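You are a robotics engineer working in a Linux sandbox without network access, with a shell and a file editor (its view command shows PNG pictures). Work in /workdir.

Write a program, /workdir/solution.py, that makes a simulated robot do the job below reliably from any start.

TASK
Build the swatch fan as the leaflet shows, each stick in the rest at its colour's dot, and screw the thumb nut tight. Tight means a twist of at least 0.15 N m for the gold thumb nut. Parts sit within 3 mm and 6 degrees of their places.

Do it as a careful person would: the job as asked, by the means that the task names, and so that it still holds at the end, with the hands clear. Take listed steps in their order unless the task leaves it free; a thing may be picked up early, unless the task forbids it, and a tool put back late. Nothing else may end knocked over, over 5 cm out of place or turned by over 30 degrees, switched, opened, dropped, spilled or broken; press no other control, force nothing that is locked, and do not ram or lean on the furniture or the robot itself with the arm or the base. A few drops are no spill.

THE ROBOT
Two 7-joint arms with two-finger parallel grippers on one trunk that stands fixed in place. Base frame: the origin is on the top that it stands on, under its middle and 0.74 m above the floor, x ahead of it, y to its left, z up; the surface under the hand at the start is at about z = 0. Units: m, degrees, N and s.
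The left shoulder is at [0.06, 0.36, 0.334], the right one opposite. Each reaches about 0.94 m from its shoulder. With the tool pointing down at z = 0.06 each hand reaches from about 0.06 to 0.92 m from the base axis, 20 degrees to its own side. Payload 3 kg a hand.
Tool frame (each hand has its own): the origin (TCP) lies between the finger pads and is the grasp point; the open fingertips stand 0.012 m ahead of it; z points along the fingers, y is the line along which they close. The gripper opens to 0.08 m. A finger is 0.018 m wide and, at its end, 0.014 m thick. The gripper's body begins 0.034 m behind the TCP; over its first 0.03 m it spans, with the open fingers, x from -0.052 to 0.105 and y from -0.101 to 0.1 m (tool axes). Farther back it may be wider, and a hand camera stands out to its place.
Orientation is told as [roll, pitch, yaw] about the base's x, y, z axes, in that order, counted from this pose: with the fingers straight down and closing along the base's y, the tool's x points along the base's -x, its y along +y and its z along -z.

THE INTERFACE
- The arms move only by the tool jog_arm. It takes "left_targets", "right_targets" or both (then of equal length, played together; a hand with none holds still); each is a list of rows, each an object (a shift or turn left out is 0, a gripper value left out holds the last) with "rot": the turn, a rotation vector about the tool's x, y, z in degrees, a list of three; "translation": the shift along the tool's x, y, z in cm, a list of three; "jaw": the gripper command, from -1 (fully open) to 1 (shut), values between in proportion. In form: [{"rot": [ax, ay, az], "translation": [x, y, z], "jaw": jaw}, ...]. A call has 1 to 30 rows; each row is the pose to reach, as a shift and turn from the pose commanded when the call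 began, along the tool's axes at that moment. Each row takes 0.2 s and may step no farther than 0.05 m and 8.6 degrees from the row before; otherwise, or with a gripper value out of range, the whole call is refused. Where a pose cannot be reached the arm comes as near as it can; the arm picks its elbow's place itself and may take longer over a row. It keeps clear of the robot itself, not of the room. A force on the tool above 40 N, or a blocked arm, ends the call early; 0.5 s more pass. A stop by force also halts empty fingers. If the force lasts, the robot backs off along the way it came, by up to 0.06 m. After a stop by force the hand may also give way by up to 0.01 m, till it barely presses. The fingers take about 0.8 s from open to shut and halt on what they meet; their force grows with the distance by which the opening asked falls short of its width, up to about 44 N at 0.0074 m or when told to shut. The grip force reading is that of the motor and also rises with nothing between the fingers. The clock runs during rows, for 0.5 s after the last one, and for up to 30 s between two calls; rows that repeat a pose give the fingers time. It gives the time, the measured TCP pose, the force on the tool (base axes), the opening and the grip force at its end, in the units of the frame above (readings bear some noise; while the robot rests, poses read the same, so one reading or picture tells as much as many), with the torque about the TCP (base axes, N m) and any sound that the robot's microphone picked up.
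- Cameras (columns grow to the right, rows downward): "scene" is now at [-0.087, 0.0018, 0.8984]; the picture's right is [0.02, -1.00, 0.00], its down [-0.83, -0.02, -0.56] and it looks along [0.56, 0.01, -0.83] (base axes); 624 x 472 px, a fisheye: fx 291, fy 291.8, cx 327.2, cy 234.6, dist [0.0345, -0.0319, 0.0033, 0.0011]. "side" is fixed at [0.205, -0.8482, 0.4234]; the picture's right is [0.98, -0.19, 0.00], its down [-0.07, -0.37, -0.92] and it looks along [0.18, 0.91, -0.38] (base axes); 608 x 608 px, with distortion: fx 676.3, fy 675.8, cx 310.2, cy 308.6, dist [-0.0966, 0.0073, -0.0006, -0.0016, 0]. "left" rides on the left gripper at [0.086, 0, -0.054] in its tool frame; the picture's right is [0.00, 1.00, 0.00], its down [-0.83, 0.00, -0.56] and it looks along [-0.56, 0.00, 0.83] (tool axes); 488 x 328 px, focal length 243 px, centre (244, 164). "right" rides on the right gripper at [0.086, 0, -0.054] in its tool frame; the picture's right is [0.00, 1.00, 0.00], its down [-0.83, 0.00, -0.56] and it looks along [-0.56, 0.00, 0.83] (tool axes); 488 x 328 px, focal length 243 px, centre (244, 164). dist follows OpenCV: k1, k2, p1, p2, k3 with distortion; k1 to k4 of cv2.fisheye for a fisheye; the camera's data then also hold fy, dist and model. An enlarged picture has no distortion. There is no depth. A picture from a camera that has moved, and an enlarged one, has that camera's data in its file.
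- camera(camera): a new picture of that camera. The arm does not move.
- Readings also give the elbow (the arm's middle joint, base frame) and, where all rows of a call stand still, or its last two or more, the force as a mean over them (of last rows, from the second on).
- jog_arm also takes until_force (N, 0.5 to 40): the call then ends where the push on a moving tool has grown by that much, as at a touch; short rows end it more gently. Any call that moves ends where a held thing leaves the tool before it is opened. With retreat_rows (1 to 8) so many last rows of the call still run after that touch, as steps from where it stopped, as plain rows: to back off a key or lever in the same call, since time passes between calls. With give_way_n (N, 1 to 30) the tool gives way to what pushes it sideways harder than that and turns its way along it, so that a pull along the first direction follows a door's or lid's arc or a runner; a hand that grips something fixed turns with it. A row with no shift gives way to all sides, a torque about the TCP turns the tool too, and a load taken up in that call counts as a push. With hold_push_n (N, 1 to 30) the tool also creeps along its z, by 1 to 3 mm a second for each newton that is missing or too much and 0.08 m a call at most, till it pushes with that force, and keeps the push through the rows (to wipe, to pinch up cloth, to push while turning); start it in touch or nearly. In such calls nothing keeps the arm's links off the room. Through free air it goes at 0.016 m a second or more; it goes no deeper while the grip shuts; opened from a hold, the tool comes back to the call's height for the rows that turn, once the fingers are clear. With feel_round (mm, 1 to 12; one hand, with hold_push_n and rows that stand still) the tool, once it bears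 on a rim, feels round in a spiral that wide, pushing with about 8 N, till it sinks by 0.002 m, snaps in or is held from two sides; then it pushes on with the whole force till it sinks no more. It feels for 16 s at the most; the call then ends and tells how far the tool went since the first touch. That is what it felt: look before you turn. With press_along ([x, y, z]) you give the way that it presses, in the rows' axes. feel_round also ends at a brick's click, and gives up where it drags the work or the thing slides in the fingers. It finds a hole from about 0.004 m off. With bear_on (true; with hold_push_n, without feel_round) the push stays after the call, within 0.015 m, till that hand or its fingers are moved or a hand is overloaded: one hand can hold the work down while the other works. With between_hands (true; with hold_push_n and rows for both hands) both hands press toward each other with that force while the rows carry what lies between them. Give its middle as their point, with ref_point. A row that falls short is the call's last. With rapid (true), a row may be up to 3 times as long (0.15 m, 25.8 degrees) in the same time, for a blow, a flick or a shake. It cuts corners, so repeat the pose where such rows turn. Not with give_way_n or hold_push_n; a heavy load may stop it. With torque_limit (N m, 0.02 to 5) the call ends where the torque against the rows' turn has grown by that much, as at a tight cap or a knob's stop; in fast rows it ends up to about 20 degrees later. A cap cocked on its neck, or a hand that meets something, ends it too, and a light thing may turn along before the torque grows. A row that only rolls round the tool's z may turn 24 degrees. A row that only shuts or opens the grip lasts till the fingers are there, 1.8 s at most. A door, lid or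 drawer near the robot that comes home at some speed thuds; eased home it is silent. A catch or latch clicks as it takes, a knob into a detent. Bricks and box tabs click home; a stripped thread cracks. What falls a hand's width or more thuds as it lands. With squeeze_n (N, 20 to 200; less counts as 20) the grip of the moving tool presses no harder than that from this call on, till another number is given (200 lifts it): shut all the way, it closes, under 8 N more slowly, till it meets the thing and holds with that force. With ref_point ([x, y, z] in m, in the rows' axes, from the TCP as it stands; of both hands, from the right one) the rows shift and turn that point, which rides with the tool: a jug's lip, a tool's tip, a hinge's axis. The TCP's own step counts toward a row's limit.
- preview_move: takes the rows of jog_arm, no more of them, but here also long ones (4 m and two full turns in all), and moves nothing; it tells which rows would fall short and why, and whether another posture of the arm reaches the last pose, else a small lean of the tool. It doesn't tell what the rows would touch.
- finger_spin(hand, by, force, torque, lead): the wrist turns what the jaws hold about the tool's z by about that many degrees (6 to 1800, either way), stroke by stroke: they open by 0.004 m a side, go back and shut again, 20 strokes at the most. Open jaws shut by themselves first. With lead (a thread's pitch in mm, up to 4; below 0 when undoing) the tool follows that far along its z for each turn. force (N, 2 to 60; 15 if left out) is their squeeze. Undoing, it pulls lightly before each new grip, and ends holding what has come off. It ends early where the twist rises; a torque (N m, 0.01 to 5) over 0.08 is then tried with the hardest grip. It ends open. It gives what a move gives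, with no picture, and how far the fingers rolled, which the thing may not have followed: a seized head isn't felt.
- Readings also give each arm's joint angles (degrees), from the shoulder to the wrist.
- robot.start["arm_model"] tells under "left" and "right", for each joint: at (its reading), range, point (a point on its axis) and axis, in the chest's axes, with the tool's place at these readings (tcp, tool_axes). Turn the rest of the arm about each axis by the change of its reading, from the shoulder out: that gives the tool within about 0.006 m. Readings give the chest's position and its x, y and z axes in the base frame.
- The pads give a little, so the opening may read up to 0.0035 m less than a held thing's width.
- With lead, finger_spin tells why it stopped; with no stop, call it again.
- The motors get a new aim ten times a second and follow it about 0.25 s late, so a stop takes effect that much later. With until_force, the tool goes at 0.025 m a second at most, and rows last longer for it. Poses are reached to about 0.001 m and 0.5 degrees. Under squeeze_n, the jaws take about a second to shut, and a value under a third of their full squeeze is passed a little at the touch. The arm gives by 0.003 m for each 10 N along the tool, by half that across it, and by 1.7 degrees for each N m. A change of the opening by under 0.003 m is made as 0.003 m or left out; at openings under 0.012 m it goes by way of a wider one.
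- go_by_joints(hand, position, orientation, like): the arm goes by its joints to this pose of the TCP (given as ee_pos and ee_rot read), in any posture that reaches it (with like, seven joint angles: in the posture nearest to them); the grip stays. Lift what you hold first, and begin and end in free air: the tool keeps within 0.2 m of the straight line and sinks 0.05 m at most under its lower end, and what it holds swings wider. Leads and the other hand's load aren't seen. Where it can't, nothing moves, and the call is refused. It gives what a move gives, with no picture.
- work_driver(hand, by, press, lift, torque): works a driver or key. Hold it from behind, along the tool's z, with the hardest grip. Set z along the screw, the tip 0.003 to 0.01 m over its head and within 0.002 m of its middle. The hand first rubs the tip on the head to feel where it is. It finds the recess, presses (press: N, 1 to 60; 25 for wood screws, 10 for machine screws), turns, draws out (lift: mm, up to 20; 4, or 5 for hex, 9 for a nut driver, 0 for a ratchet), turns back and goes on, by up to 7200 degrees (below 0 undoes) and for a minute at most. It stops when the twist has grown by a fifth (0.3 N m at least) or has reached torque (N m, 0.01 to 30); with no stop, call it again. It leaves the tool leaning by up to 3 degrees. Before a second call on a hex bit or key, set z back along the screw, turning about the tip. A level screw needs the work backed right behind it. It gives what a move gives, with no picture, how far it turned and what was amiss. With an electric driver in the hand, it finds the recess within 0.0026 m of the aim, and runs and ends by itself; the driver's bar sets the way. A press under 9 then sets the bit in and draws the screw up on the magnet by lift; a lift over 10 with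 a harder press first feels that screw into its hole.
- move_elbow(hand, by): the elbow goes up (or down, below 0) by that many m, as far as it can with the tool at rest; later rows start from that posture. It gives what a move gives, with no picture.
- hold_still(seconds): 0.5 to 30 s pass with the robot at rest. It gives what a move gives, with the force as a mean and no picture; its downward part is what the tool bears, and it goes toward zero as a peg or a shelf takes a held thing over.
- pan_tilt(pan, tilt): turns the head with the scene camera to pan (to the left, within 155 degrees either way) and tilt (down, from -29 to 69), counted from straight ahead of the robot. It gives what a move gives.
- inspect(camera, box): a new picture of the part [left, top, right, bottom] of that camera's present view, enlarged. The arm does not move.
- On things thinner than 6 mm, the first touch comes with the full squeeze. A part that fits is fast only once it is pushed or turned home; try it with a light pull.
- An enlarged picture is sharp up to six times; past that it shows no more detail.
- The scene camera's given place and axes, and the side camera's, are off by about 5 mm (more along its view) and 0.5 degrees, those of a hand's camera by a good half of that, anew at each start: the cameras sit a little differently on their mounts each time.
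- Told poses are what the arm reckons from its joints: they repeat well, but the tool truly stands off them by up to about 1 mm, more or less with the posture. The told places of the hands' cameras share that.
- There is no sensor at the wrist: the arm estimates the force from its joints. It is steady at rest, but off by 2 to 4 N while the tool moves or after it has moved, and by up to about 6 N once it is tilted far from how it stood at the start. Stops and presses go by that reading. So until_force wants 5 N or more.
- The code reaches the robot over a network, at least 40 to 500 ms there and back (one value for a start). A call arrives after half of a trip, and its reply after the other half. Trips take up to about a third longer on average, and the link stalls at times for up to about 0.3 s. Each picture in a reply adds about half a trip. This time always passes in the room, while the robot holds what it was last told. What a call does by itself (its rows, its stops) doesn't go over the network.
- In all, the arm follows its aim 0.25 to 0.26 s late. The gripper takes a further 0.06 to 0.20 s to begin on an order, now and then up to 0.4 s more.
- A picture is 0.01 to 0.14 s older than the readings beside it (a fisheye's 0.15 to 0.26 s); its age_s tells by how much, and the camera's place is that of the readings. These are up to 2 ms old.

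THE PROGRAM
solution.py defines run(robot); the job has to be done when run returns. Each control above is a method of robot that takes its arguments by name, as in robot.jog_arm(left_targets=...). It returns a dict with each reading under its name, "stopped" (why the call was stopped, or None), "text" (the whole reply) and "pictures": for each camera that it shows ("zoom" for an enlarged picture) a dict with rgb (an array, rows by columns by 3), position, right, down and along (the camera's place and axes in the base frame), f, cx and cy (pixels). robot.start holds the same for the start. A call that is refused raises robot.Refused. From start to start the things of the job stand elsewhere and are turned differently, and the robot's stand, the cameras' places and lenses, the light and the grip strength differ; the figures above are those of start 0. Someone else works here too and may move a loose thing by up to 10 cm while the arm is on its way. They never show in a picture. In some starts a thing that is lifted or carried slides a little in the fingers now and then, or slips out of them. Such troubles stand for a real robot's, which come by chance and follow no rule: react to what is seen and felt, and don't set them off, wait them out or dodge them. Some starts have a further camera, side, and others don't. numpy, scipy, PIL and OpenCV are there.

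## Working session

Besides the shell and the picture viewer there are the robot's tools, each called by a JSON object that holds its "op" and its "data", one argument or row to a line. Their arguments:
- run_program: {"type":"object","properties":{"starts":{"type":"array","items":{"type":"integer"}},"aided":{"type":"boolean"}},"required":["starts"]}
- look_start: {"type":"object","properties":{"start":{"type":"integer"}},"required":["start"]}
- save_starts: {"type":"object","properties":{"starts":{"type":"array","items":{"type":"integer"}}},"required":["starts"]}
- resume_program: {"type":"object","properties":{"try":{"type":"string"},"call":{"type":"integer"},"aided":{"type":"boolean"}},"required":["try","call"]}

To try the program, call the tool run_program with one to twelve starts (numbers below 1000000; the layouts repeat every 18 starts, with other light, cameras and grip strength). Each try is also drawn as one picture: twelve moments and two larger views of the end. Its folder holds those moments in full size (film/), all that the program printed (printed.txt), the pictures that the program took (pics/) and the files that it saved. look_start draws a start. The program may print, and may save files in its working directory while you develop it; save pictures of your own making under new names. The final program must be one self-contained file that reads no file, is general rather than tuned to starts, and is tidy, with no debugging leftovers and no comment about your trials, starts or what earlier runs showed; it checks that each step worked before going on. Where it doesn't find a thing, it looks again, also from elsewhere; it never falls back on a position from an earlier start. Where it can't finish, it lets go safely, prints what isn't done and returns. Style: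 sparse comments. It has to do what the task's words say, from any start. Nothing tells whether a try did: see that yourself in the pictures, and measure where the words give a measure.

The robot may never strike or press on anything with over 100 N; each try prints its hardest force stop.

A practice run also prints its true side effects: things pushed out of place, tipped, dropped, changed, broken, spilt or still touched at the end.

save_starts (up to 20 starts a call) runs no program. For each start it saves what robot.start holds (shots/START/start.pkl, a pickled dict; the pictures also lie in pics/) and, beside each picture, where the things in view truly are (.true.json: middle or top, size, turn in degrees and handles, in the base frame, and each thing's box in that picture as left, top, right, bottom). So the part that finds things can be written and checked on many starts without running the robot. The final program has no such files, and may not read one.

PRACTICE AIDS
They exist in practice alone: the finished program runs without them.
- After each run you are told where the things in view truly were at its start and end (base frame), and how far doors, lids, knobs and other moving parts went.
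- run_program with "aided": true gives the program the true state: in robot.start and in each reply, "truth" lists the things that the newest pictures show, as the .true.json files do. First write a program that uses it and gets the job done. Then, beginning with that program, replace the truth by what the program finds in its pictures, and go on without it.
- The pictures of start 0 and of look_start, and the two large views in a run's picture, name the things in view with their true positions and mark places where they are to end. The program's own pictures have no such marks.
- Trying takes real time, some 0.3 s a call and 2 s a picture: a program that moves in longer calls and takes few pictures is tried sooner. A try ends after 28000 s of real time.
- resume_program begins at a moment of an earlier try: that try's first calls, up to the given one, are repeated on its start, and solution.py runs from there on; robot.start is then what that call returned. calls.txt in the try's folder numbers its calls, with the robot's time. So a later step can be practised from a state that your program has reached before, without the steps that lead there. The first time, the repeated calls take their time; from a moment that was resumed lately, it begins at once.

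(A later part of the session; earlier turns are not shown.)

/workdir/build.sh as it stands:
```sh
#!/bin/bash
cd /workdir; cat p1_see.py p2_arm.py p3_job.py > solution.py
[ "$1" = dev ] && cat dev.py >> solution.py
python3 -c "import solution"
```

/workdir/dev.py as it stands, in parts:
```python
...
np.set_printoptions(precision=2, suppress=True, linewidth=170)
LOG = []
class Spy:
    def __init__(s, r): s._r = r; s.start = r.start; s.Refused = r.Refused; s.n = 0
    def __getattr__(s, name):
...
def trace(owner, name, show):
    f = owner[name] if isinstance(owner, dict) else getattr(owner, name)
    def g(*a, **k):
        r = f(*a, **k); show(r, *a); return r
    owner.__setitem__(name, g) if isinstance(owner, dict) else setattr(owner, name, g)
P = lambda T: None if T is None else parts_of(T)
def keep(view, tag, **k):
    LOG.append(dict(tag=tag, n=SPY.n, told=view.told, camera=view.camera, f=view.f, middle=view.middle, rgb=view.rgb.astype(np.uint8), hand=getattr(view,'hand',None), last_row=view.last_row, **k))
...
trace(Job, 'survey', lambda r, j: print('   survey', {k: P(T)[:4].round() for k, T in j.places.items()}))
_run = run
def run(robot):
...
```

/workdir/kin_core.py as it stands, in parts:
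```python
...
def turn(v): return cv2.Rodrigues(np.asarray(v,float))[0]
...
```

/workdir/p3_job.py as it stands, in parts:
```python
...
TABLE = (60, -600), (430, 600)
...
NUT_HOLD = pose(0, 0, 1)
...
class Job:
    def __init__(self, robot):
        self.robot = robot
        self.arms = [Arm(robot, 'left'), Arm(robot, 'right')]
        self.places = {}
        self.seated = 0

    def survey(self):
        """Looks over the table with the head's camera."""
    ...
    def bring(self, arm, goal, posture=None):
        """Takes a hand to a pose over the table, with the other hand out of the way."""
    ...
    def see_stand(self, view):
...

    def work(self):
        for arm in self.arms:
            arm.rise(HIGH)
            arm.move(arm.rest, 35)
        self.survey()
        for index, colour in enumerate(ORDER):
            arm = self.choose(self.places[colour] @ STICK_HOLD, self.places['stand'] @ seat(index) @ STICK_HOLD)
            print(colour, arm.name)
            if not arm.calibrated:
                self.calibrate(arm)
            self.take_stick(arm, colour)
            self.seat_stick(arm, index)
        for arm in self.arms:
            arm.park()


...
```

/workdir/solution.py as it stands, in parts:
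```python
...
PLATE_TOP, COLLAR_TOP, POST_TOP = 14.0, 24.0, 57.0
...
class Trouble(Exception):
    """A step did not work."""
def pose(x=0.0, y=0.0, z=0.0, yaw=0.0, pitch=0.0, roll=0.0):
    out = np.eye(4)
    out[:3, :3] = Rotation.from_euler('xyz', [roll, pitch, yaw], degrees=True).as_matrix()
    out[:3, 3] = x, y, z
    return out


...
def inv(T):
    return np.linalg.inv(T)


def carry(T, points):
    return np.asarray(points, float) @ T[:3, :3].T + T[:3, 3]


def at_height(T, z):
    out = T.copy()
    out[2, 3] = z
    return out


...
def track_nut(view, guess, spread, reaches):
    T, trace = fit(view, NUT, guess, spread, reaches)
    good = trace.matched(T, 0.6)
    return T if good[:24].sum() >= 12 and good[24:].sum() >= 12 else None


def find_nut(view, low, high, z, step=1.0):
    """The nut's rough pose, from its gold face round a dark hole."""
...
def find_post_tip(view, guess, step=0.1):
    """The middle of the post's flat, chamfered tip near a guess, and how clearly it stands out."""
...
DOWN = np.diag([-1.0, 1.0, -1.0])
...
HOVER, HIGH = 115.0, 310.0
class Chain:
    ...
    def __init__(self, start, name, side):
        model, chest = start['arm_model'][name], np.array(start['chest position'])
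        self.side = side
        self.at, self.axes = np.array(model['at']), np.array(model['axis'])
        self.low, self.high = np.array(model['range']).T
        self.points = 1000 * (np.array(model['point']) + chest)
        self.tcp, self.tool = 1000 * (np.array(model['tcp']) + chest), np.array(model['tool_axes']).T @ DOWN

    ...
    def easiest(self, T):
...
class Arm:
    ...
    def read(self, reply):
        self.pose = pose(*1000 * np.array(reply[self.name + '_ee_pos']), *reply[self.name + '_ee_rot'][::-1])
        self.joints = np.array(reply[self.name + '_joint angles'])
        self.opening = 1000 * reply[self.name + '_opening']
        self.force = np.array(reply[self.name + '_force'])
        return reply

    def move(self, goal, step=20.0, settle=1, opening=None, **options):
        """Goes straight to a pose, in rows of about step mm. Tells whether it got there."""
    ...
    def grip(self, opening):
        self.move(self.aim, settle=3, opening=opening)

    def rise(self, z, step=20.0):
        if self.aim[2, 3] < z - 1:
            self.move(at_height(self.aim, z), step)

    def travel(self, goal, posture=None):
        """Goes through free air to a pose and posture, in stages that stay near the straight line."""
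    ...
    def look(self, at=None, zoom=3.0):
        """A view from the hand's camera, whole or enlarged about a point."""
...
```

{"op": "run_program", "data": {
  "starts": [3]
}}

```text
start 3: the program ran to its end; ended at 380 s after 266 calls; force stops 0; side effects: none; picture: runs/007_start3/film.png
truly, at the start (base frame, m): swatch stand middle [0.316, -0.042, 0.028], turned -84.0 degrees; purple display stick middle [0.324, 0.211, 0.019], turned -93.0 degrees; blue display stick middle [0.285, -0.303, 0.019], turned -89.0 degrees; teal display stick middle [0.286, -0.345, 0.019], turned -89.0 degrees; green display stick middle [0.328, 0.294, 0.019], turned -93.0 degrees; yellow display stick middle [0.322, 0.169, 0.019], turned -93.0 degrees; orange display stick middle [0.285, -0.261, 0.019], turned -89.0 degrees; red display stick middle [0.326, 0.252, 0.019], turned -93.0 degrees; gold thumb nut middle [0.275, -0.381, 0.015], turned 102.0 degrees; swatch fan leaflet middle [0.562, -0.161, 0.133], turned -86.0 degrees; parts board middle [0.286, -0.324, 0.009], turned -89.0 degrees
truly, at the end (base frame, m): swatch stand middle [0.316, -0.041, 0.028], turned -84.0 degrees; purple display stick middle [0.272, 0.012, 0.026], turned -9.0 degrees; blue display stick middle [0.296, 0.003, 0.029], turned -34.0 degrees; teal display stick middle [0.314, -0.015, 0.032], turned -59.0 degrees; green display stick middle [0.322, -0.04, 0.035], turned -84.0 degrees; yellow display stick middle [0.32, -0.065, 0.038], turned -109.0 degrees; orange display stick middle [0.307, -0.087, 0.041], turned -134.0 degrees; red display stick middle [0.285, -0.102, 0.044], turned -159.0 degrees; gold thumb nut middle [0.275, -0.381, 0.015], turned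 102.0 degrees; purple towel middle [0.368, 0.464, 0.023], its own corners [[0.29, 0.528, 0.003], [0.362, 0.411, 0.002], [0.479, 0.407, 0.003], [0.334, 0.546, 0.011]], 25% lying open; swatch fan leaflet middle [0.562, -0.161, 0.133], turned -86.0 degrees; parts board middle [0.286, -0.324, 0.009], turned -89.0 degrees; parts board middle [0.326, 0.231, 0.009], turned -93.0 degrees
97 32.9 None
  # 246 go_by_joints right 352.5 [0.3059, 0.0086, 0.1173] [-0.1, -0.1, -46.3] [44.3, 6.9, 11.5, 148.3, -3.4, 25.1, 105.2] F [-0.4, -0.7, -0.3] 0.0097 33.0 None
  # 247 go_by_joints right 354.3 [0.2886, -0.1126, 0.1185] [0.1, 0.0, -68.6] [14.2, -9.2, 37.4, 167.3, 15.8, 20.6, 105.0] F [0.2, -0.8, -1.0] 0.0097 32.9 None
   held 248 [-70.41  -0.06  -3.93   0.2    0.01   0.  ]
   stand 248 [263.63 -46.31   0.3    5.66   0.     0.  ]
  # 249 jog_arm right 356.9 [0.3034, -0.1066, 0.0679] [0.0, 0.1, -69.6]  F [-0.2, -1.0, -0.8] 0.0097 32.6 None
   held 250 [-70.6   -0.01  -3.9    0.13  -0.1    0.  ]
   stand 250 [263.53 -46.54  -0.07   5.83   0.     0.  ]
tip [0.  0.6 0. ] 0.5632434927053448
  # 252 jog_arm right 360.1 [0.289, -0.112, 0.0673] [0.0, 0.1, -69.6]  F [-0.8, -0.2, -0.6] 0.0097 33.1 None
   held 253 [-70.62   0.01  -3.78   0.04  -0.     0.  ]
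eye-post [0.68 0.18 6.76]
  # 254 jog_arm right 363.3 [0.2889, -0.1119, 0.0591] [0.0, 0.1, -69.1]  F [-0.7, 0.2, -1.9] 0.0097 32.8 None
   held 255 [-70.66   0.01  -3.74   0.08  -0.02   0.  ]
eye-post [ 0.09  0.27 -1.41]
  # 256 jog_arm right 365.9 [0.2886, -0.1123, 0.0486] [0.0, 0.1, -69.1]  F [-0.5, -0.3, 0.0] 0.0097 33.1 None
   held 257 [-70.71  -0.04  -3.7    0.14  -0.     0.  ]
eye-post [  0.01  -0.32 -11.56]
  # 258 jog_arm right 367.8 [0.2886, -0.1123, 0.0486] [0.0, 0.1, -69.1]  F [-0.8, -0.9, 0.4] 0.0148 0.0 None
  # 259 jog_arm right 370.1 [0.2883, -0.1121, 0.0793] [0.0, 0.1, -69.1]  F [0.1, -0.4, -0.3] 0.0148 0.2 None
   stand 260 [263.53 -46.49   0.     5.81   0.     0.  ]
seat [-0.25  0.29  0.26  0.06  0.44  0.  ]
  # 261 jog_arm right 371.7 [0.2884, -0.1122, 0.1149] [0.0, 0.1, -69.1]  F [-1.4, -0.4, -0.8] 0.0148 0.0 None
  # 262 go_by_joints right 373.5 [0.3046, -0.0815, 0.2125] [-0.2, -0.1, -34.6] [50.1, -19.5, -1.5, 159.3, -0.9, 40.5, 84.1] F [-1.1, -1.3, -0.3] 0.0148 0.2 None
  # 263 go_by_joints right 375.2 [0.3198, -0.0498, 0.3096] [-0.1, -0.2, 0.2] [48.7, -23.5, 1.4, 146.6, 0.4, 56.9, 49.6] F [-0.7, 0.8, -0.8] 0.0148 0.0 None
  # 264 go_by_joints right 377.0 [0.3867, -0.1869, 0.3096] [-0.1, 0.1, 0.1] [27.2, -30.2, 0.8, 152.0, 0.4, 58.4, 27.5] F [-0.2, -1.3, -1.1] 0.0148 0.0 None
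  # 265 go_by_joints right 378.4 [0.4528, -0.3237, 0.31] [0.0, 0.1, 0.1] [6.9, -25.3, -1.6, 148.0, -0.8, 57.4, 5.8] F [-0.7, 1.7, 0.3] 0.0148 0.1 None
  # 266 go_by_joints right 379.9 [0.5201, -0.4599, 0.3098] [-0.1, 0.1, 0.1] [-11.4, -11.6, -0.8, 135.1, -0.3, 56.6, -12.1] F [0.0, -0.5, 0.2] 0.0148 0.0 None
```

View /workdir/runs/007_start3/film.png

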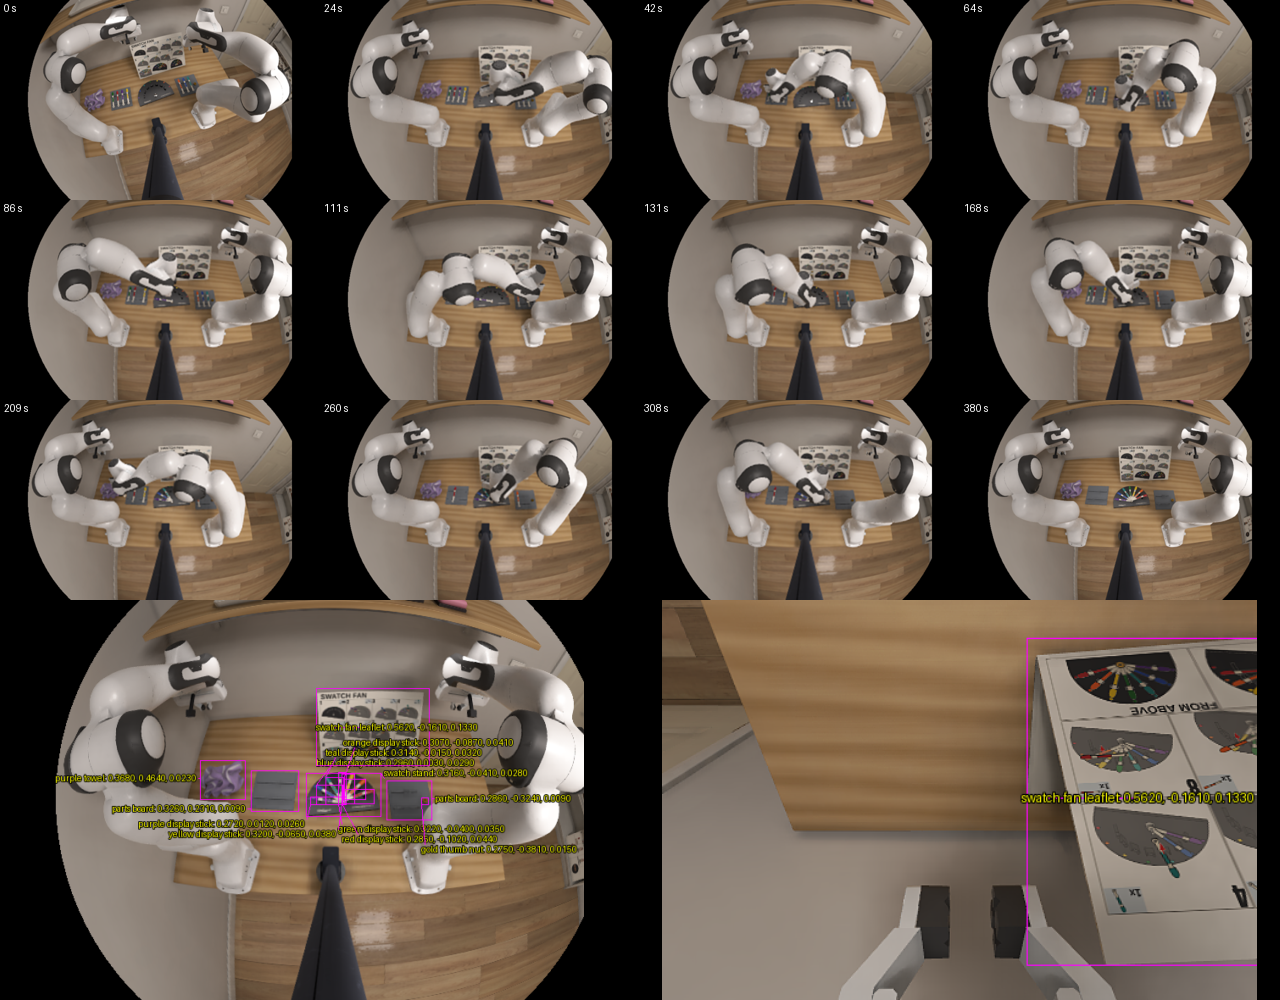

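```bash
cd /workdir && grep -v '^  #' runs/007_start3/printed.txt | cut -c1-400; sed -n 30,62p runs/007_start3/printed.txt | cut -c1-200
```

```text
   survey {'red': array([275., 260.,  20.,  -2.]), 'green': array([277., 301.,  20.,  -2.]), 'orange': array([ 236., -254.,   20.,    1.]), 'blue': array([ 236., -296.,   20.,    1.]), 'yellow': array([273., 177.,  20.,  -3.]), 'teal': array([ 236., -336.,   20.,    1.]), 'purple': array([274., 218.,  20.,  -2.]), 'nut': array([ 281., -369.,   20.,    0.]), 'stand': array([273., -41.,   0.,   6.])
purple right
   stand 13 [265.03 -44.01  -2.42   5.65   0.     0.  ]
   stand 15 [267.65 -47.3   -1.95   5.65   0.     0.  ]
   stand 17 [265.14 -43.72  -2.42   5.71   0.     0.  ]
   stand 19 [260.72 -45.03  -2.61   5.62   0.     0.  ]
   calib [-4.03 -0.71 -3.39  0.22  0.13  0.01] [263.63 -47.33   0.     5.43   0.     0.  ] 0.158372513432853
   stick 23 [264.95 213.37  21.3   -2.9    1.29   0.  ]
   stick 25 [265.15 213.18  20.06  -2.86   0.49   0.  ]
   stick 27 [264.92 213.56  19.72  -2.85   0.1    0.  ]
   held 30 [-70.77  -0.08  -3.7    0.09  -0.09   0.  ]
   held 34 [-70.79   0.05  -3.56   0.04  -0.     0.  ]
   stand 34 [263.49 -47.09  -0.26   5.35   0.     0.  ]
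   held 36 [-70.82   0.08  -3.5    0.04   0.04   0.  ]
   stand 36 [263.39 -47.3   -0.32   5.36   0.     0.  ]
tip [-0.2 -0.5  0. ] 0.7342548997917329
   held 39 [-70.83   0.1   -3.46   0.04   0.06   0.  ]
eye-post [-0.1   0.72  7.15]
   held 41 [-70.86   0.09  -3.42   0.06   0.07   0.  ]
eye-post [-0.1   0.28 -1.1 ]
   held 43 [-70.86   0.13  -3.43  -0.03   0.05  -0.  ]
eye-post [ -0.25   0.09 -29.72]
   stand 46 [263.51 -47.17  -0.28   5.39   0.     0.  ]
seat [-0.32  0.55  1.11 -0.26  0.81  0.  ]
blue left
   stand 55 [262.6  -45.74   0.9    5.64   0.     0.  ]
   stand 57 [265.16 -45.28   1.23   5.66   0.     0.  ]
   stand 59 [262.36 -45.69   0.57   5.54   0.     0.  ]
   stand 62 [262.04 -48.49   0.73   5.6    0.     0.  ]
   calib [-1.11  1.4   1.79 -0.09  0.03  0.02] [264.11 -47.58   0.     5.71   0.     0.  ] 0.1541694595693008
   stick 66 [ 226.59 -303.92   21.6     1.      1.6     0.  ]
   stick 68 [ 226.55 -303.99   20.29    1.03    0.71    0.  ]
   stick 70 [ 226.2  -303.92   19.9     1.01    0.23    0.  ]
   held 73 [-70.06  -0.1   -3.52   0.07   0.24   0.  ]
   held 78 [-70.1   -0.1   -3.33   0.05   0.39  -0.  ]
   stand 78 [264.12 -47.88  -0.29   5.64   0.     0.  ]
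   held 80 [-70.06  -0.1   -3.44   0.03   0.26  -0.  ]
   stand 80 [263.91 -48.13  -0.5    5.72   0.     0.  ]
tip [-0.5  0.   0. ] 0.8717885611548961
   held 83 [-70.12  -0.15  -3.3    0.08   0.34   0.  ]
eye-post [-0.16 -0.84  7.02]
   held 85 [-70.14  -0.15  -3.17   0.09   0.41   0.  ]
eye-post [-0.47 -0.73 -1.04]
   held 87 [-70.15  -0.17  -3.22   0.09   0.37   0.  ]
eye-post [ -0.07  -0.76 -26.8 ]
   stand 90 [264.02 -47.84  -0.32   5.81   0.     0.  ]
seat [-0.88  0.02  0.86 -0.1   0.66 -0.  ]
teal left
   stick 96 [ 227.57 -345.81   21.77    0.89    2.      0.  ]
   stick 98 [ 227.02 -345.81   20.38    0.99    0.68    0.  ]
   stick 100 [ 227.02 -345.66   19.84    1.      0.11    0.  ]
   held 103 [-69.95  -0.1   -3.7    0.07  -0.01   0.  ]
   held 108 [-70.01  -0.2   -3.11   0.11   0.34  -0.  ]
   stand 108 [263.45 -47.32  -0.49   5.77   0.     0.  ]
   held 110 [-70.    -0.21  -3.15   0.15   0.31   0.  ]
   stand 110 [263.79 -47.94  -0.22   5.84   0.     0.  ]
tip [-0.6  0.2  0. ] 0.8118020582179669
   held 113 [-70.02  -0.24  -3.21   0.17   0.24   0.  ]
eye-post [-0.77 -0.42  6.78]
   held 115 [-70.04  -0.24  -3.17   0.17   0.27   0.  ]
eye-post [ 0.04 -0.42 -1.56]
   held 117 [-70.2   -0.05  -2.5   -0.03   0.68  -0.  ]
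eye-post [ -0.22  -0.95 -23.21]
   stand 120 [263.66 -47.97  -0.34   5.84   0.     0.  ]
seat [-0.68  0.14  1.47 -0.49  1.06  0.  ]
green right
   stick 134 [269.08 297.62  21.28  -2.89   1.03   0.  ]
   stick 136 [268.99 297.5   20.06  -2.85   0.35   0.  ]
   stick 138 [269.01 297.36  19.85  -2.89   0.12   0.  ]
   held 141 [-70.38  -0.05  -4.21   0.05  -0.08   0.  ]
   held 146 [-70.36   0.03  -4.21   0.    -0.06   0.  ]
   stand 146 [263.65 -46.83   0.09   5.45   0.     0.  ]
   held 148 [-70.47   0.08  -4.12  -0.02  -0.05   0.  ]
   stand 148 [263.36 -47.12  -0.23   5.5    0.     0.  ]
tip [-0.5  0.3  0. ] 0.5348952639285285
   held 151 [-70.37   0.06  -4.15  -0.    -0.01   0.  ]
eye-post [0.17 0.32 6.85]
   held 153 [-70.42   0.07  -4.09  -0.01   0.     0.  ]
eye-post [ 0.1   0.42 -1.4 ]
   held 155 [-70.61  -0.03  -3.82   0.08   0.13   0.  ]
eye-post [ -0.58  -0.21 -20.13]
   stand 158 [263.32 -47.04  -0.46   5.49   0.     0.  ]
seat [-1.03  0.18  1.72  0.17  1.19  0.  ]
yellow right
   stick 163 [263.27 171.72  21.43  -2.85   1.42   0.  ]
   stick 165 [263.13 171.45  20.51  -2.88   0.5   -0.  ]
   stick 167 [262.94 171.64  19.94  -2.91   0.17  -0.  ]
   held 170 [-69.98   0.08  -4.66  -0.06  -0.15   0.  ]
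   held 174 [-69.93   0.12  -4.72  -0.06  -0.2    0.  ]
   stand 174 [263.15 -47.07   0.08   5.63   0.     0.  ]
   held 176 [-69.98   0.13  -4.76  -0.03  -0.28  -0.  ]
   stand 176 [263.16 -47.16  -0.05   5.59   0.     0.  ]
tip [-0.2  0.4  0. ] 0.5427580074272379
   held 179 [-69.97   0.1   -4.67  -0.02  -0.19  -0.  ]
eye-post [ 0.15 -0.02  7.05]
   held 181 [-69.98   0.11  -4.62  -0.02  -0.15  -0.  ]
eye-post [ 0.24  0.09 -2.19]
   held 183 [-70.09  -0.01  -4.64   0.07  -0.23  -0.  ]
eye-post [  0.21   0.42 -17.61]
   stand 186 [262.84 -46.46  -0.13   5.67   0.     0.  ]
seat [ 0.27 -0.1   0.63  0.14  0.66 -0.  ]
orange left
   stick 199 [ 225.66 -261.91   21.63    0.99    1.49    0.  ]
   stick 201 [ 225.69 -261.69   20.55    1.05    0.56    0.  ]
   stick 203 [ 225.44 -261.61   19.89    1.03    0.15    0.  ]
   held 206 [-69.95  -0.13  -4.32   0.09   0.07   0.  ]
   held 210 [-69.83  -0.17  -4.49   0.09  -0.03   0.  ]
   stand 210 [263.32 -47.07  -0.14   6.04   0.     0.  ]
   held 212 [-69.87  -0.17  -4.56   0.09  -0.14   0.  ]
   stand 212 [263.38 -47.25  -0.59   5.94   0.     0.  ]
tip [-0.1  1.1  0. ] 0.704362767386152
   held 215 [-69.93  -0.21  -4.35   0.12   0.02  -0.  ]
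eye-post [0.15 0.5  7.02]
   held 217 [-69.91  -0.22  -4.39   0.14  -0.02  -0.  ]
eye-post [ 0.35  0.48 -1.42]
   held 219 [-69.84  -0.25  -4.5    0.12  -0.06  -0.  ]
eye-post [  0.68  -0.2  -14.73]
   stand 222 [263.29 -46.7   -0.55   6.14   0.     0.  ]
seat [-0.08  0.83  0.21 -0.23  0.4   0.  ]
red right
   stick 236 [267.24 255.6   21.4   -2.9    1.27   0.  ]
   stick 238 [266.89 255.61  20.03  -2.87   0.44   0.  ]
   stick 240 [267.02 255.61  19.91  -2.88   0.12   0.  ]
   held 243 [-70.61  -0.08  -3.73   0.07   0.05   0.  ]
   held 248 [-70.41  -0.06  -3.93   0.2    0.01   0.  ]
   stand 248 [263.63 -46.31   0.3    5.66   0.     0.  ]
   held 250 [-70.6   -0.01  -3.9    0.13  -0.1    0.  ]
   stand 250 [263.53 -46.54  -0.07   5.83   0.     0.  ]
tip [0.  0.6 0. ] 0.5632434927053448
   held 253 [-70.62   0.01  -3.78   0.04  -0.     0.  ]
eye-post [0.68 0.18 6.76]
   held 255 [-70.66   0.01  -3.74   0.08  -0.02   0.  ]
eye-post [ 0.09  0.27 -1.41]
   held 257 [-70.71  -0.04  -3.7    0.14  -0.     0.  ]
eye-post [  0.01  -0.32 -11.56]
   stand 260 [263.53 -46.49   0.     5.81   0.     0.  ]
seat [-0.25  0.29  0.26  0.06  0.44  0.  ]
   held 34 [-70.79   0.05  -3.56   0.04  -0.     0.  ]
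   stand 34 [263.49 -47.09  -0.26   5.35   0.     0.  ]
  # 35 jog_arm right 52.5 [0.2601, 0.0248, 0.0677] [0.0, 0.1, 80.2]  F [0.3, -0.3, 0.3] 0.0097 32.8 None
   held 36 [-70.82   0.08  -3.5    0.04   0.04   0.  ]
   stand 36 [263.39 -47.3   -0.32   5.36   0.     0.  ]
tip [-0.2 -0.5  0. ] 0.7342548997917329
  # 38 jog_arm right 55.8 [0.2752, 0.0225, 0.0675] [0.0, 0.1, 80.2]  F [-0.4, -0.9, -1.1] 0.0097 33.5 None
   held 39 [-70.83   0.1   -3.46   0.04   0.06   0.  ]
eye-post [-0.1   0.72  7.15]
  # 40 jog_arm right 58.9 [0.275, 0.0221, 0.059] [0.0, 0.1, 80.2]  F [-0.3, 0.1, 0.8] 0.0097 33.4 None
   held 41 [-70.86   0.09  -3.42   0.06   0.07   0.  ]
eye-post [-0.1   0.28 -1.1 ]
  # 42 jog_arm right 63.8 [0.2751, 0.0218, 0.0305] [0.0, 0.1, 80.2]  F [-0.7, -0.4, 0.0] 0.0097 33.0 None
   held 43 [-70.86   0.13  -3.43  -0.03   0.05  -0.  ]
eye-post [ -0.25   0.09 -29.72]
  # 44 jog_arm right 65.9 [0.2751, 0.0218, 0.0305] [0.0, 0.1, 80.2]  F [-0.7, -0.4, 0.0] 0.0148 0.1 None
  # 45 jog_arm right 68.8 [0.2748, 0.0217, 0.0795] [0.0, 0.1, 80.2]  F [0.2, -0.4, 0.0] 0.0148 0.0 None
   stand 46 [263.51 -47.17  -0.28   5.39   0.     0.  ]
seat [-0.32  0.55  1.11 -0.26  0.81  0.  ]
blue left
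  # 47 jog_arm right 71.0 [0.2754, 0.0218, 0.1151] [0.0, 0.1, 80.2]  F [1.1, -0.7, -0.7] 0.0148 0.1 None
  # 48 go_by_joints right 72.8 [0.2972, -0.0147, 0.2131] [0.1, -0.2, 39.9] [53.3, -11.1, 2.2, 151.0, 0.8, 39.9, 15.0] F [-0.1, 0.6, -1.4] 0.0148 0.1 None
  # 49 go_by_joints right 74.5 [0.3202, -0.0499, 0.3104] [-0.1, -0.2, -0.1] [48.1, -23.6, 1.9, 146.5, 0.7, 57.0, 49.6] F [0.6, 0.0, -1.6] 0.0148 0.0 None
  # 50 go_by_joints right 76.4 [0.4197, -0.2556, 0.3104] [0.0, -0.1, 0.1] [16.6, -29.4, -0.4, 151.3, -0.2, 58.0, 16.4] F [0.1, 0.0, -1.1] 0.0148 0.0 None
  # 51 go_by_joints right 78.2 [0.52, -0.4604, 0.3094] [-0.1, -0.2, 0.0] [-10.8, -11.7, -1.5, 135.3, -0.4, 56.2, -12.0] F [-0.3, -0.4, -0.8] 0.0148 0.1 None
  # 52 go_by_joints left 80.0 [0.4197, 0.2548, 0.3099] [0.0, 0.0, 0.0] [16.3, -29.3, 0.0, 151.3, -0.1, 58.1, 16.3] F [1.0, 0.5, 1.1] 0.08 0.1 None
  # 53 go_by_joints left 81.7 [0.3197, 0.0495, 0.3099] [0.1, -0.1, 0.1] [48.2, -23.5, 1.9, 146.5, 0.8, 57.0, 49.5] F [0.3, 1.4, 1.2] 0.08 0.0 None
  # 54 go_by_joints left 83.3 [0.2941, -0.036, 0.2149] [0.2, -0.1, -19.9] [59.6, -4.7, -0.1, 143.3, -0.4, 41.5, 39.9] F [-0.2, 2.6, 0.9] 0.08 0.0 None
   stand 55 [262.6  -45.74   0.9    5.64   0.     0.  ]
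  # 56 go_by_joints left 86.3 [0.3129, -0.016, 0.1744] [-0.2, 0.2, -90.2] [58.4, -0.5, -2.3, 145.8, 0.0, 35.0, -34.2] F [-0.8, 0.8, 0.9] 0.08 0.1 None
   stand 57 [265.16 -45.28   1.23   5.66   0.     0.  ]
  # 58 go_by_joints left 89.4 [0.2586, -0.0198, 0.1751] [0.0, 0.0, -20.0] [58.0, -4.3, 4.5, 150.5, 0.5, 33.8, 42.1] F [1.7, 0.7, 0.7] 0.08 0.0 None
   stand 59 [262.36 -45.69   0.57   5.54   0.     0.  ]
```

```bash
cd /workdir && ls runs/007_start3/pics | tr '\n' ' ' | sed 's/[0-9]*_[a-z]*.json//g' | cut -c1-900; cat > sheet.py <<'E'
import pickle,sys,numpy as np,cv2
run,out=sys.argv[1],sys.argv[2]; cols=int(sys.argv[3]); sel=sys.argv[4:]
L=pickle.load(open(f'runs/{run}/log.pkl','rb'))
def want(e):
    for s in sel:
        if s==e['tag']: return True
        if s[0].isdigit():
            a,*b=s.split('-'); b=b[0] if b else a
            if int(a)<=e['n']<=int(b): return True
seen=set();ims=[]
for e in L:
    if want(e) and e['n'] not in seen:
        seen.add(e['n']); im=cv2.resize(e['rgb'],(488,328)).copy(); cv2.putText(im,f"{e['n']} {e['tag']}",(5,20),0,.6,(255,255,0),2); ims.append(im)
while len(ims)%cols: ims.append(0*ims[0])
cv2.imwrite(out,np.vstack([np.hstack(ims[i:i+cols]) for i in range(0,len(ims),cols)])[...,::-1])
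E
python3 sheet.py 007_start3 m0.png 4 236-260 37 81
```

```text
 000_left.png  000_right.png  000_scene.png  000_side.png  001_left.png  002_right.png  007_zoom.png  008_zoom.png  009_zoom.png  010_zoom.png  016_right.png  018_right.png  021_right.png  023_right.png  028_right.png  031_right.png  033_right.png  037_right.png  042_right.png  044_right.png  045_zoom.png  048_right.png  051_right.png  053_right.png  057_right.png  069_left.png  072_left.png  074_left.png  078_left.png  083_left.png  085_left.png  088_left.png  091_left.png  097_left.png  100_left.png  101_zoom.png  103_left.png  106_left.png  108_left.png  112_left.png  119_left.png  121_left.png  124_left.png  127_left.png  133_left.png  135_left.png  136_zoom.png  138_left.png  141_left.png  143_left.png  146_left.png  163_right.png  165_right.png  167_right.png  170_right.png  176_right.png  178_right.png  179_zoom.png  181_right.png  184_right.png  186_right.png  189_right.png  195_
```

View /workdir/m0.png

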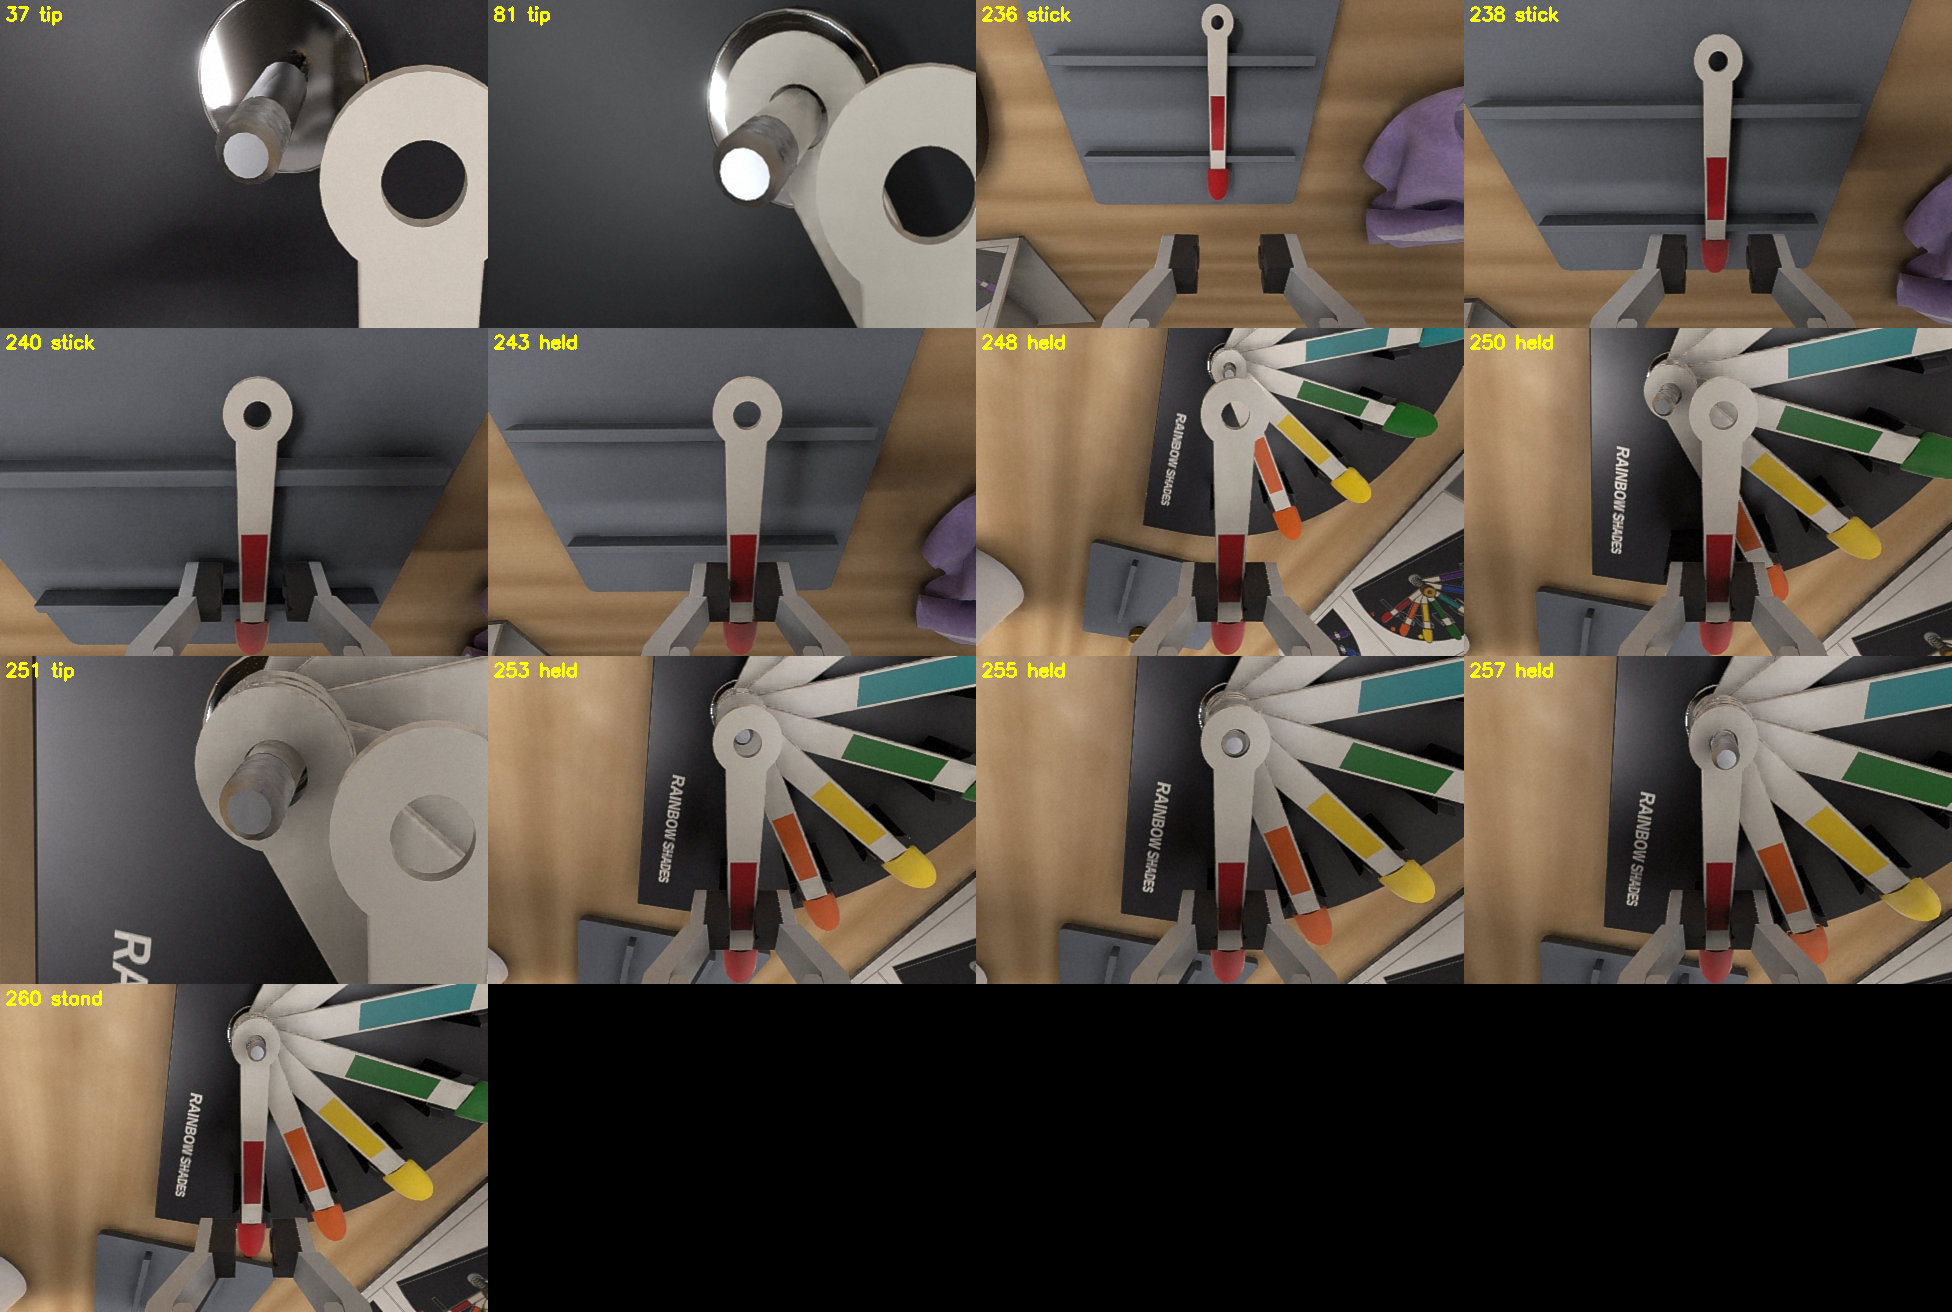

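```bash
cd /workdir && python3 - <<'E'
s=open('p3_job.py').read()
s=s.replace('''    def work(self):''','''    def see_nut(self, view):
        T = track_nut(view, self.places['nut'], (6, 6, 1, 0, 0, 0), (8, 4, 2, 1))
        if T is None:
            T = find_nut(view, *TABLE, 22)
            T = T if T is None else track_nut(view, T, (3, 3, 1, 0, 0, 0), (4, 2, 1))
        if T is None:
            raise Trouble('the nut is not in view')
        self.places['nut'] = T
        return T

    def take_nut(self, arm, yaw):
        def grasp():
            return pose(*self.places['nut'][:3, 3], yaw) @ NUT_HOLD

        self.places['nut'][2, 3] = 22
        self.bring(arm, at_height(grasp(), HOVER), arm.chain.easiest(grasp())[1])
        arm.grip(38)
        self.see_nut(arm.look())
        arm.move(at_height(grasp(), 50) @ pose(30))
        self.see_nut(arm.look())
        self.see_nut(arm.look(self.places['nut'][:3, 3]))
        arm.move(at_height(grasp(), 45), 5)
        self.see_nut(arm.look(self.places['nut'][:3, 3]))
        if not arm.move(grasp(), 2, until_force=7):
            raise Trouble('touched')
        self.see_nut(arm.look(self.places['nut'][:3, 3]))
        arm.grip(0)
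        arm.rise(60, 8)
        self.places['nut'] = arm.pose @ inv(NUT_HOLD)
        self.see_nut(arm.look(self.places['nut'][:3, 3]))

    def screw_nut(self, arm, yaw):
        def over(z):
            return pose(*self.places['stand'][:2, 3], z, yaw)

        self.bring(arm, over(HOVER) @ pose(40), arm.chain.easiest(over(60))[1])
        self.see_stand(arm.look())
        arm.move(over(80) @ pose(30), 8, 2)
        self.see_stand(arm.look())
        guess = carry(self.places['stand'], [0, 0, POST_TOP])
        tip, clear = find_post_tip(arm.look(guess, 4), guess)
        print('tip', tip - guess, clear)
        self.places['stand'][:2, 3] = tip[:2]
        arm.move(over(76), 2, 2)
        self.places['nut'] = arm.pose @ inv(NUT_HOLD)
        self.see_nut(arm.look(self.places['nut'][:3, 3]))
        arm.move(over(58), 0.7, until_force=6)
        self.places['nut'] = arm.pose @ inv(NUT_HOLD)
        self.see_nut(arm.look(self.places['nut'][:3, 3]))
        for _ in range(5):
            reply = arm.read(self.robot.finger_spin(hand=arm.name, by=1080, torque=0.25, lead=1.0))
            print(list(reply))
            keep(arm.look(), 'spin')
            keep(arm.look(arm.pose[:3, 3]), 'spin')

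    def work(self):''')
open('p3_job.py','w').write(s)
import pickle
st=pickle.load(open('shots/3/start.pkl','rb'))
d=open('dev.py').read()
d=d.replace("def __init__(s, r): s._r = r; s.start = r.start;","def __init__(s, r): s._r = r; s.start = {'arm_model': ARM_MODEL, **r.start};")
d=d.replace("LOG = []","LOG = []\nARM_MODEL = "+repr(st['arm_model']))
d=d.replace("_run = run","""trace(Job, 'see_nut', lambda r, j, v, *a: (print('   nut', SPY.n, P(r)[:3], 'in hand', P(inv(v.hand) @ r)[:3]), keep(v, 'nut', T=r)))
_run = run""")
open('dev.py','w').write(d)
E
cat > exp1.py <<'E'
def _run(robot):
    j=Job(robot); j.seated=7; j.survey(); arm=j.arms[0]
    arm.correction=pose(-1.11,1.4,1.79,-0.09,0.03,0.02); arm.calibrated=True
    j.take_nut(arm,0); j.screw_nut(arm,0)
E
./build.sh dev; cat exp1.py >> solution.py
```

```text
(no output)
```

{"op": "resume_program", "data": {
  "try": "007_start3",
  "call": 266
}}

```text
start 3: the program ran to its end; ended at 394 s after 13 calls; force stops 0; side effects: none; picture: runs/008_start3/film.png
truly, at the start (base frame, m): swatch stand middle [0.316, -0.042, 0.028], turned -84.0 degrees; purple display stick middle [0.324, 0.211, 0.019], turned -93.0 degrees; blue display stick middle [0.285, -0.303, 0.019], turned -89.0 degrees; teal display stick middle [0.286, -0.345, 0.019], turned -89.0 degrees; green display stick middle [0.328, 0.294, 0.019], turned -93.0 degrees; yellow display stick middle [0.322, 0.169, 0.019], turned -93.0 degrees; orange display stick middle [0.285, -0.261, 0.019], turned -89.0 degrees; red display stick middle [0.326, 0.252, 0.019], turned -93.0 degrees; gold thumb nut middle [0.275, -0.381, 0.015], turned 102.0 degrees; swatch fan leaflet middle [0.562, -0.161, 0.133], turned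 -86.0 degrees; parts board middle [0.286, -0.324, 0.009], turned -89.0 degrees
truly, at the end (base frame, m): swatch stand middle [0.316, -0.041, 0.028], turned -84.0 degrees; purple display stick middle [0.272, 0.012, 0.026], turned -9.0 degrees; blue display stick middle [0.296, 0.003, 0.029], turned -34.0 degrees; teal display stick middle [0.314, -0.015, 0.032], turned -59.0 degrees; green display stick middle [0.322, -0.04, 0.035], turned -84.0 degrees; yellow display stick middle [0.32, -0.065, 0.038], turned -109.0 degrees; orange display stick middle [0.307, -0.087, 0.041], turned -134.0 degrees; red display stick middle [0.285, -0.102, 0.044], turned -159.0 degrees; gold thumb nut middle [0.275, -0.381, 0.015], turned 102.0 degrees; parts board middle [0.286, -0.324, 0.009], turned -89.0 degrees; swatch fan leaflet middle [0.562, -0.161, 0.133], turned -86.0 degrees
  20., -19.]), 'orange': array([282., -42.,  20., -44.]), 'green': array([281., -41.,  20.,   7.]), 'purple': array([269., -40.,  20.,  79.])}
  # 8 go_by_joints left 387.9 [0.4536, 0.3227, 0.3103] [0.2, 0.0, 0.2] [6.6, -25.4, -1.1, 148.0, -0.8, 57.3, 6.3] F [0.9, 2.9, 1.1] 0.0152 0.1 None
  # 9 go_by_joints left 389.3 [0.3868, 0.1864, 0.3096] [0.2, 0.0, 0.2] [26.3, -30.2, 1.7, 151.9, 0.8, 58.4, 27.5] F [-1.2, 2.4, 1.1] 0.0152 0.1 None
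  # 10 go_by_joints left 391.0 [0.3198, 0.0491, 0.3102] [0.1, 0.1, 0.1] [48.1, -23.4, 2.0, 146.3, 0.9, 57.2, 49.5] F [-0.1, 2.3, 1.3] 0.0152 0.2 None
  # 11 go_by_joints left 392.6 [0.3062, -0.0903, 0.2452] [0.3, 0.1, 0.1] [57.1, 0.7, 4.3, 131.5, -0.1, 48.1, 61.6] F [0.4, 2.0, 1.2] 0.0152 0.1 None
  # 12 go_by_joints left 394.1 [0.2927, -0.2294, 0.1798] [0.3, 0.1, 0.1] [68.2, 24.9, 0.2, 107.6, -0.1, 47.8, 68.6] F [-0.4, 1.4, 1.4] 0.0152 0.1 None
  # 13 go_by_joints REFUSED it found no way there; nothing moved
Traceback (most recent call last):
  File "solution.py", line 505, in travel
    reply = self.read(self.robot.go_by_joints(
                      ~~~~~~~~~~~~~~~~~~~~~~~^
  File "solution.py", line 781, in call
    try: r = f(**kw)
             ~^^^^^^
Refused: it found no way there; nothing moved

During handling of the above exception, another exception occurred:

Traceback (most recent call last):
  File "solution.py", line 810, in run
    try: _run(SPY)
         ~~~~^^^^^
  File "solution.py", line 816, in _run
    j.take_nut(arm,0); j.screw_nut(arm,0)
    ~~~~~~~~~~^^^^^^^
  File "solution.py", line 710, in take_nut
    self.bring(arm, at_height(grasp(), HOVER), arm.chain.easiest(grasp())[1])
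    ~~~~~~~~~~^^^^^^^^^^^^^^^^^^^^^^^^^^^^^^^^^^^^^^^^^^^^^^^^^^^^^^^^^^^^^^^
  File "solution.py", line 597, in bring
    arm.travel(goal, posture)
    ~~~~~~~~~~^^^^^^^^^^^^^^^
  File "solution.py", line 510, in travel
    raise Trouble(f'the {self.name} arm cannot get there: {refusal}')
<run_path>.Trouble: the left arm cannot get there: it found no way there; nothing moved
```

```bash
cd /workdir && cat > exp1.py <<'E'
def preview(robot,arm,goal):
    change = inv(arm.aim) @ goal
    shift = DOWN @ change[:3, 3]; turn = DOWN @ Rotation.from_matrix(change[:3, :3]).as_rotvec(degrees=True)
    r=robot._r.preview_move(**{arm.name+'_targets':[dict(rot=turn.tolist(),translation=(shift/10).tolist())]})
    print('PRE',P(goal)[:4],r['text'][:400])
def _run(robot):
    j=Job(robot); arm=j.arms[0]
    j.bring(arm,pose(293,-229,180))
    for yaw in (0,-30,-60,-90,30,180):
        for z in (115,23): preview(robot,arm,pose(275,-381,z,yaw))
    for x in (255,235,215):
        for yaw in (0,-45,-90): preview(robot,arm,pose(x,-381,23,yaw))
    for yaw in (-90,-60,-30,0):
        print(arm.chain.easiest(pose(275,-381,115,yaw)))
        try: arm.travel(pose(275,-381,115,yaw))
        except Trouble as t: print(t)
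E
./build.sh dev; cat exp1.py >> solution.py
```

```text
(no output)
```

{"op": "resume_program", "data": {
  "try": "007_start3",
  "call": 266
}}

```text
start 3: the program ran to its end; ended at 394 s after 36 calls; force stops 0; side effects: none; picture: runs/009_start3/film.png
truly, at the start (base frame, m): swatch stand middle [0.316, -0.042, 0.028], turned -84.0 degrees; purple display stick middle [0.324, 0.211, 0.019], turned -93.0 degrees; blue display stick middle [0.285, -0.303, 0.019], turned -89.0 degrees; teal display stick middle [0.286, -0.345, 0.019], turned -89.0 degrees; green display stick middle [0.328, 0.294, 0.019], turned -93.0 degrees; yellow display stick middle [0.322, 0.169, 0.019], turned -93.0 degrees; orange display stick middle [0.285, -0.261, 0.019], turned -89.0 degrees; red display stick middle [0.326, 0.252, 0.019], turned -93.0 degrees; gold thumb nut middle [0.275, -0.381, 0.015], turned 102.0 degrees; swatch fan leaflet middle [0.562, -0.161, 0.133], turned -86.0 degrees; parts board middle [0.286, -0.324, 0.009], turned -89.0 degrees
truly, at the end (base frame, m): swatch stand middle [0.316, -0.041, 0.028], turned -84.0 degrees; purple display stick middle [0.272, 0.012, 0.026], turned -9.0 degrees; blue display stick middle [0.296, 0.003, 0.029], turned -34.0 degrees; teal display stick middle [0.314, -0.015, 0.032], turned -59.0 degrees; green display stick middle [0.322, -0.04, 0.035], turned -84.0 degrees; yellow display stick middle [0.32, -0.065, 0.038], turned -109.0 degrees; orange display stick middle [0.307, -0.087, 0.041], turned -134.0 degrees; red display stick middle [0.285, -0.102, 0.044], turned -159.0 degrees; gold thumb nut middle [0.275, -0.381, 0.015], turned 102.0 degrees; parts board middle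 [0.286, -0.324, 0.009], turned -89.0 degrees; swatch fan leaflet middle [0.562, -0.161, 0.133], turned -86.0 degrees
es)
PRE [ 235. -381.   23.    0.] left hand would fall short: row 1 (row 1: the arm would meet the robot's body; short by 0.099 m and 0.0 degrees; no clear posture reaches the last pose from here)
PRE [ 235. -381.   23.  -45.] left hand would fall short: row 1 (row 1: the arm would meet the robot's body; short by 0.016 m and 3.0 degrees; no clear posture reaches the last pose from here; it does with the tool turned by [-11.0, 11.0, 0.0] degrees about the base axes)
PRE [ 235. -381.   23.  -90.] left hand would fall short: row 1 (row 1: the arm would meet the robot's body; short by 0.079 m and 32.0 degrees; no clear posture reaches the last pose from here)
PRE [ 215. -381.   23.    0.] left hand would fall short: row 1 (row 1: the arm would meet the robot's body; short by 0.115 m and 0.0 degrees; no clear posture reaches the last pose from here)
PRE [ 215. -381.   23.  -45.] left hand would fall short: row 1 (row 1: the arm would meet the robot's body; short by 0.065 m and 13.0 degrees; no clear posture reaches the last pose from here; it does with the tool turned by [-21.0, 21.0, 0.0] degrees about the base axes)
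PRE [ 215. -381.   23.  -90.] left hand would fall short: row 1 (row 1: the arm would meet the robot's body; short by 0.101 m and 39.0 degrees; no clear posture reaches the last pose from here)
(np.float64(1.7886335570313457e-05), array([ 73.72,  56.46,   0.18,  63.16,  -0.18,  60.38, -16.09]))
  # 8 go_by_joints REFUSED it found no way there; nothing moved
  # 9 go_by_joints REFUSED it found no way there; nothing moved
the left arm cannot get there: it found no way there; nothing moved
(np.float64(0.00042427496338713513), array([73.28, 56.46,  0.89, 63.16, -0.86, 60.38, 14.2 ]))
  # 10 go_by_joints REFUSED it found no way there; nothing moved
  # 11 go_by_joints REFUSED it found no way there; nothing moved
the left arm cannot get there: it found no way there; nothing moved
(np.float64(6.996548137543719e-05), array([73.61, 56.46,  0.36, 63.17, -0.35, 60.38, 43.99]))
  # 12 go_by_joints REFUSED it found no way there; nothing moved
  # 13 go_by_joints REFUSED it found no way there; nothing moved
the left arm cannot get there: it found no way there; nothing moved
(np.float64(6.667488596361258e-10), array([73.84, 56.46, -0.  , 63.16, -0.  , 60.38, 73.84]))
  # 14 go_by_joints REFUSED it found no way there; nothing moved
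  # 15 go_by_joints REFUSED it found no way there; nothing moved
the left arm cannot get there: it found no way there; nothing moved
```

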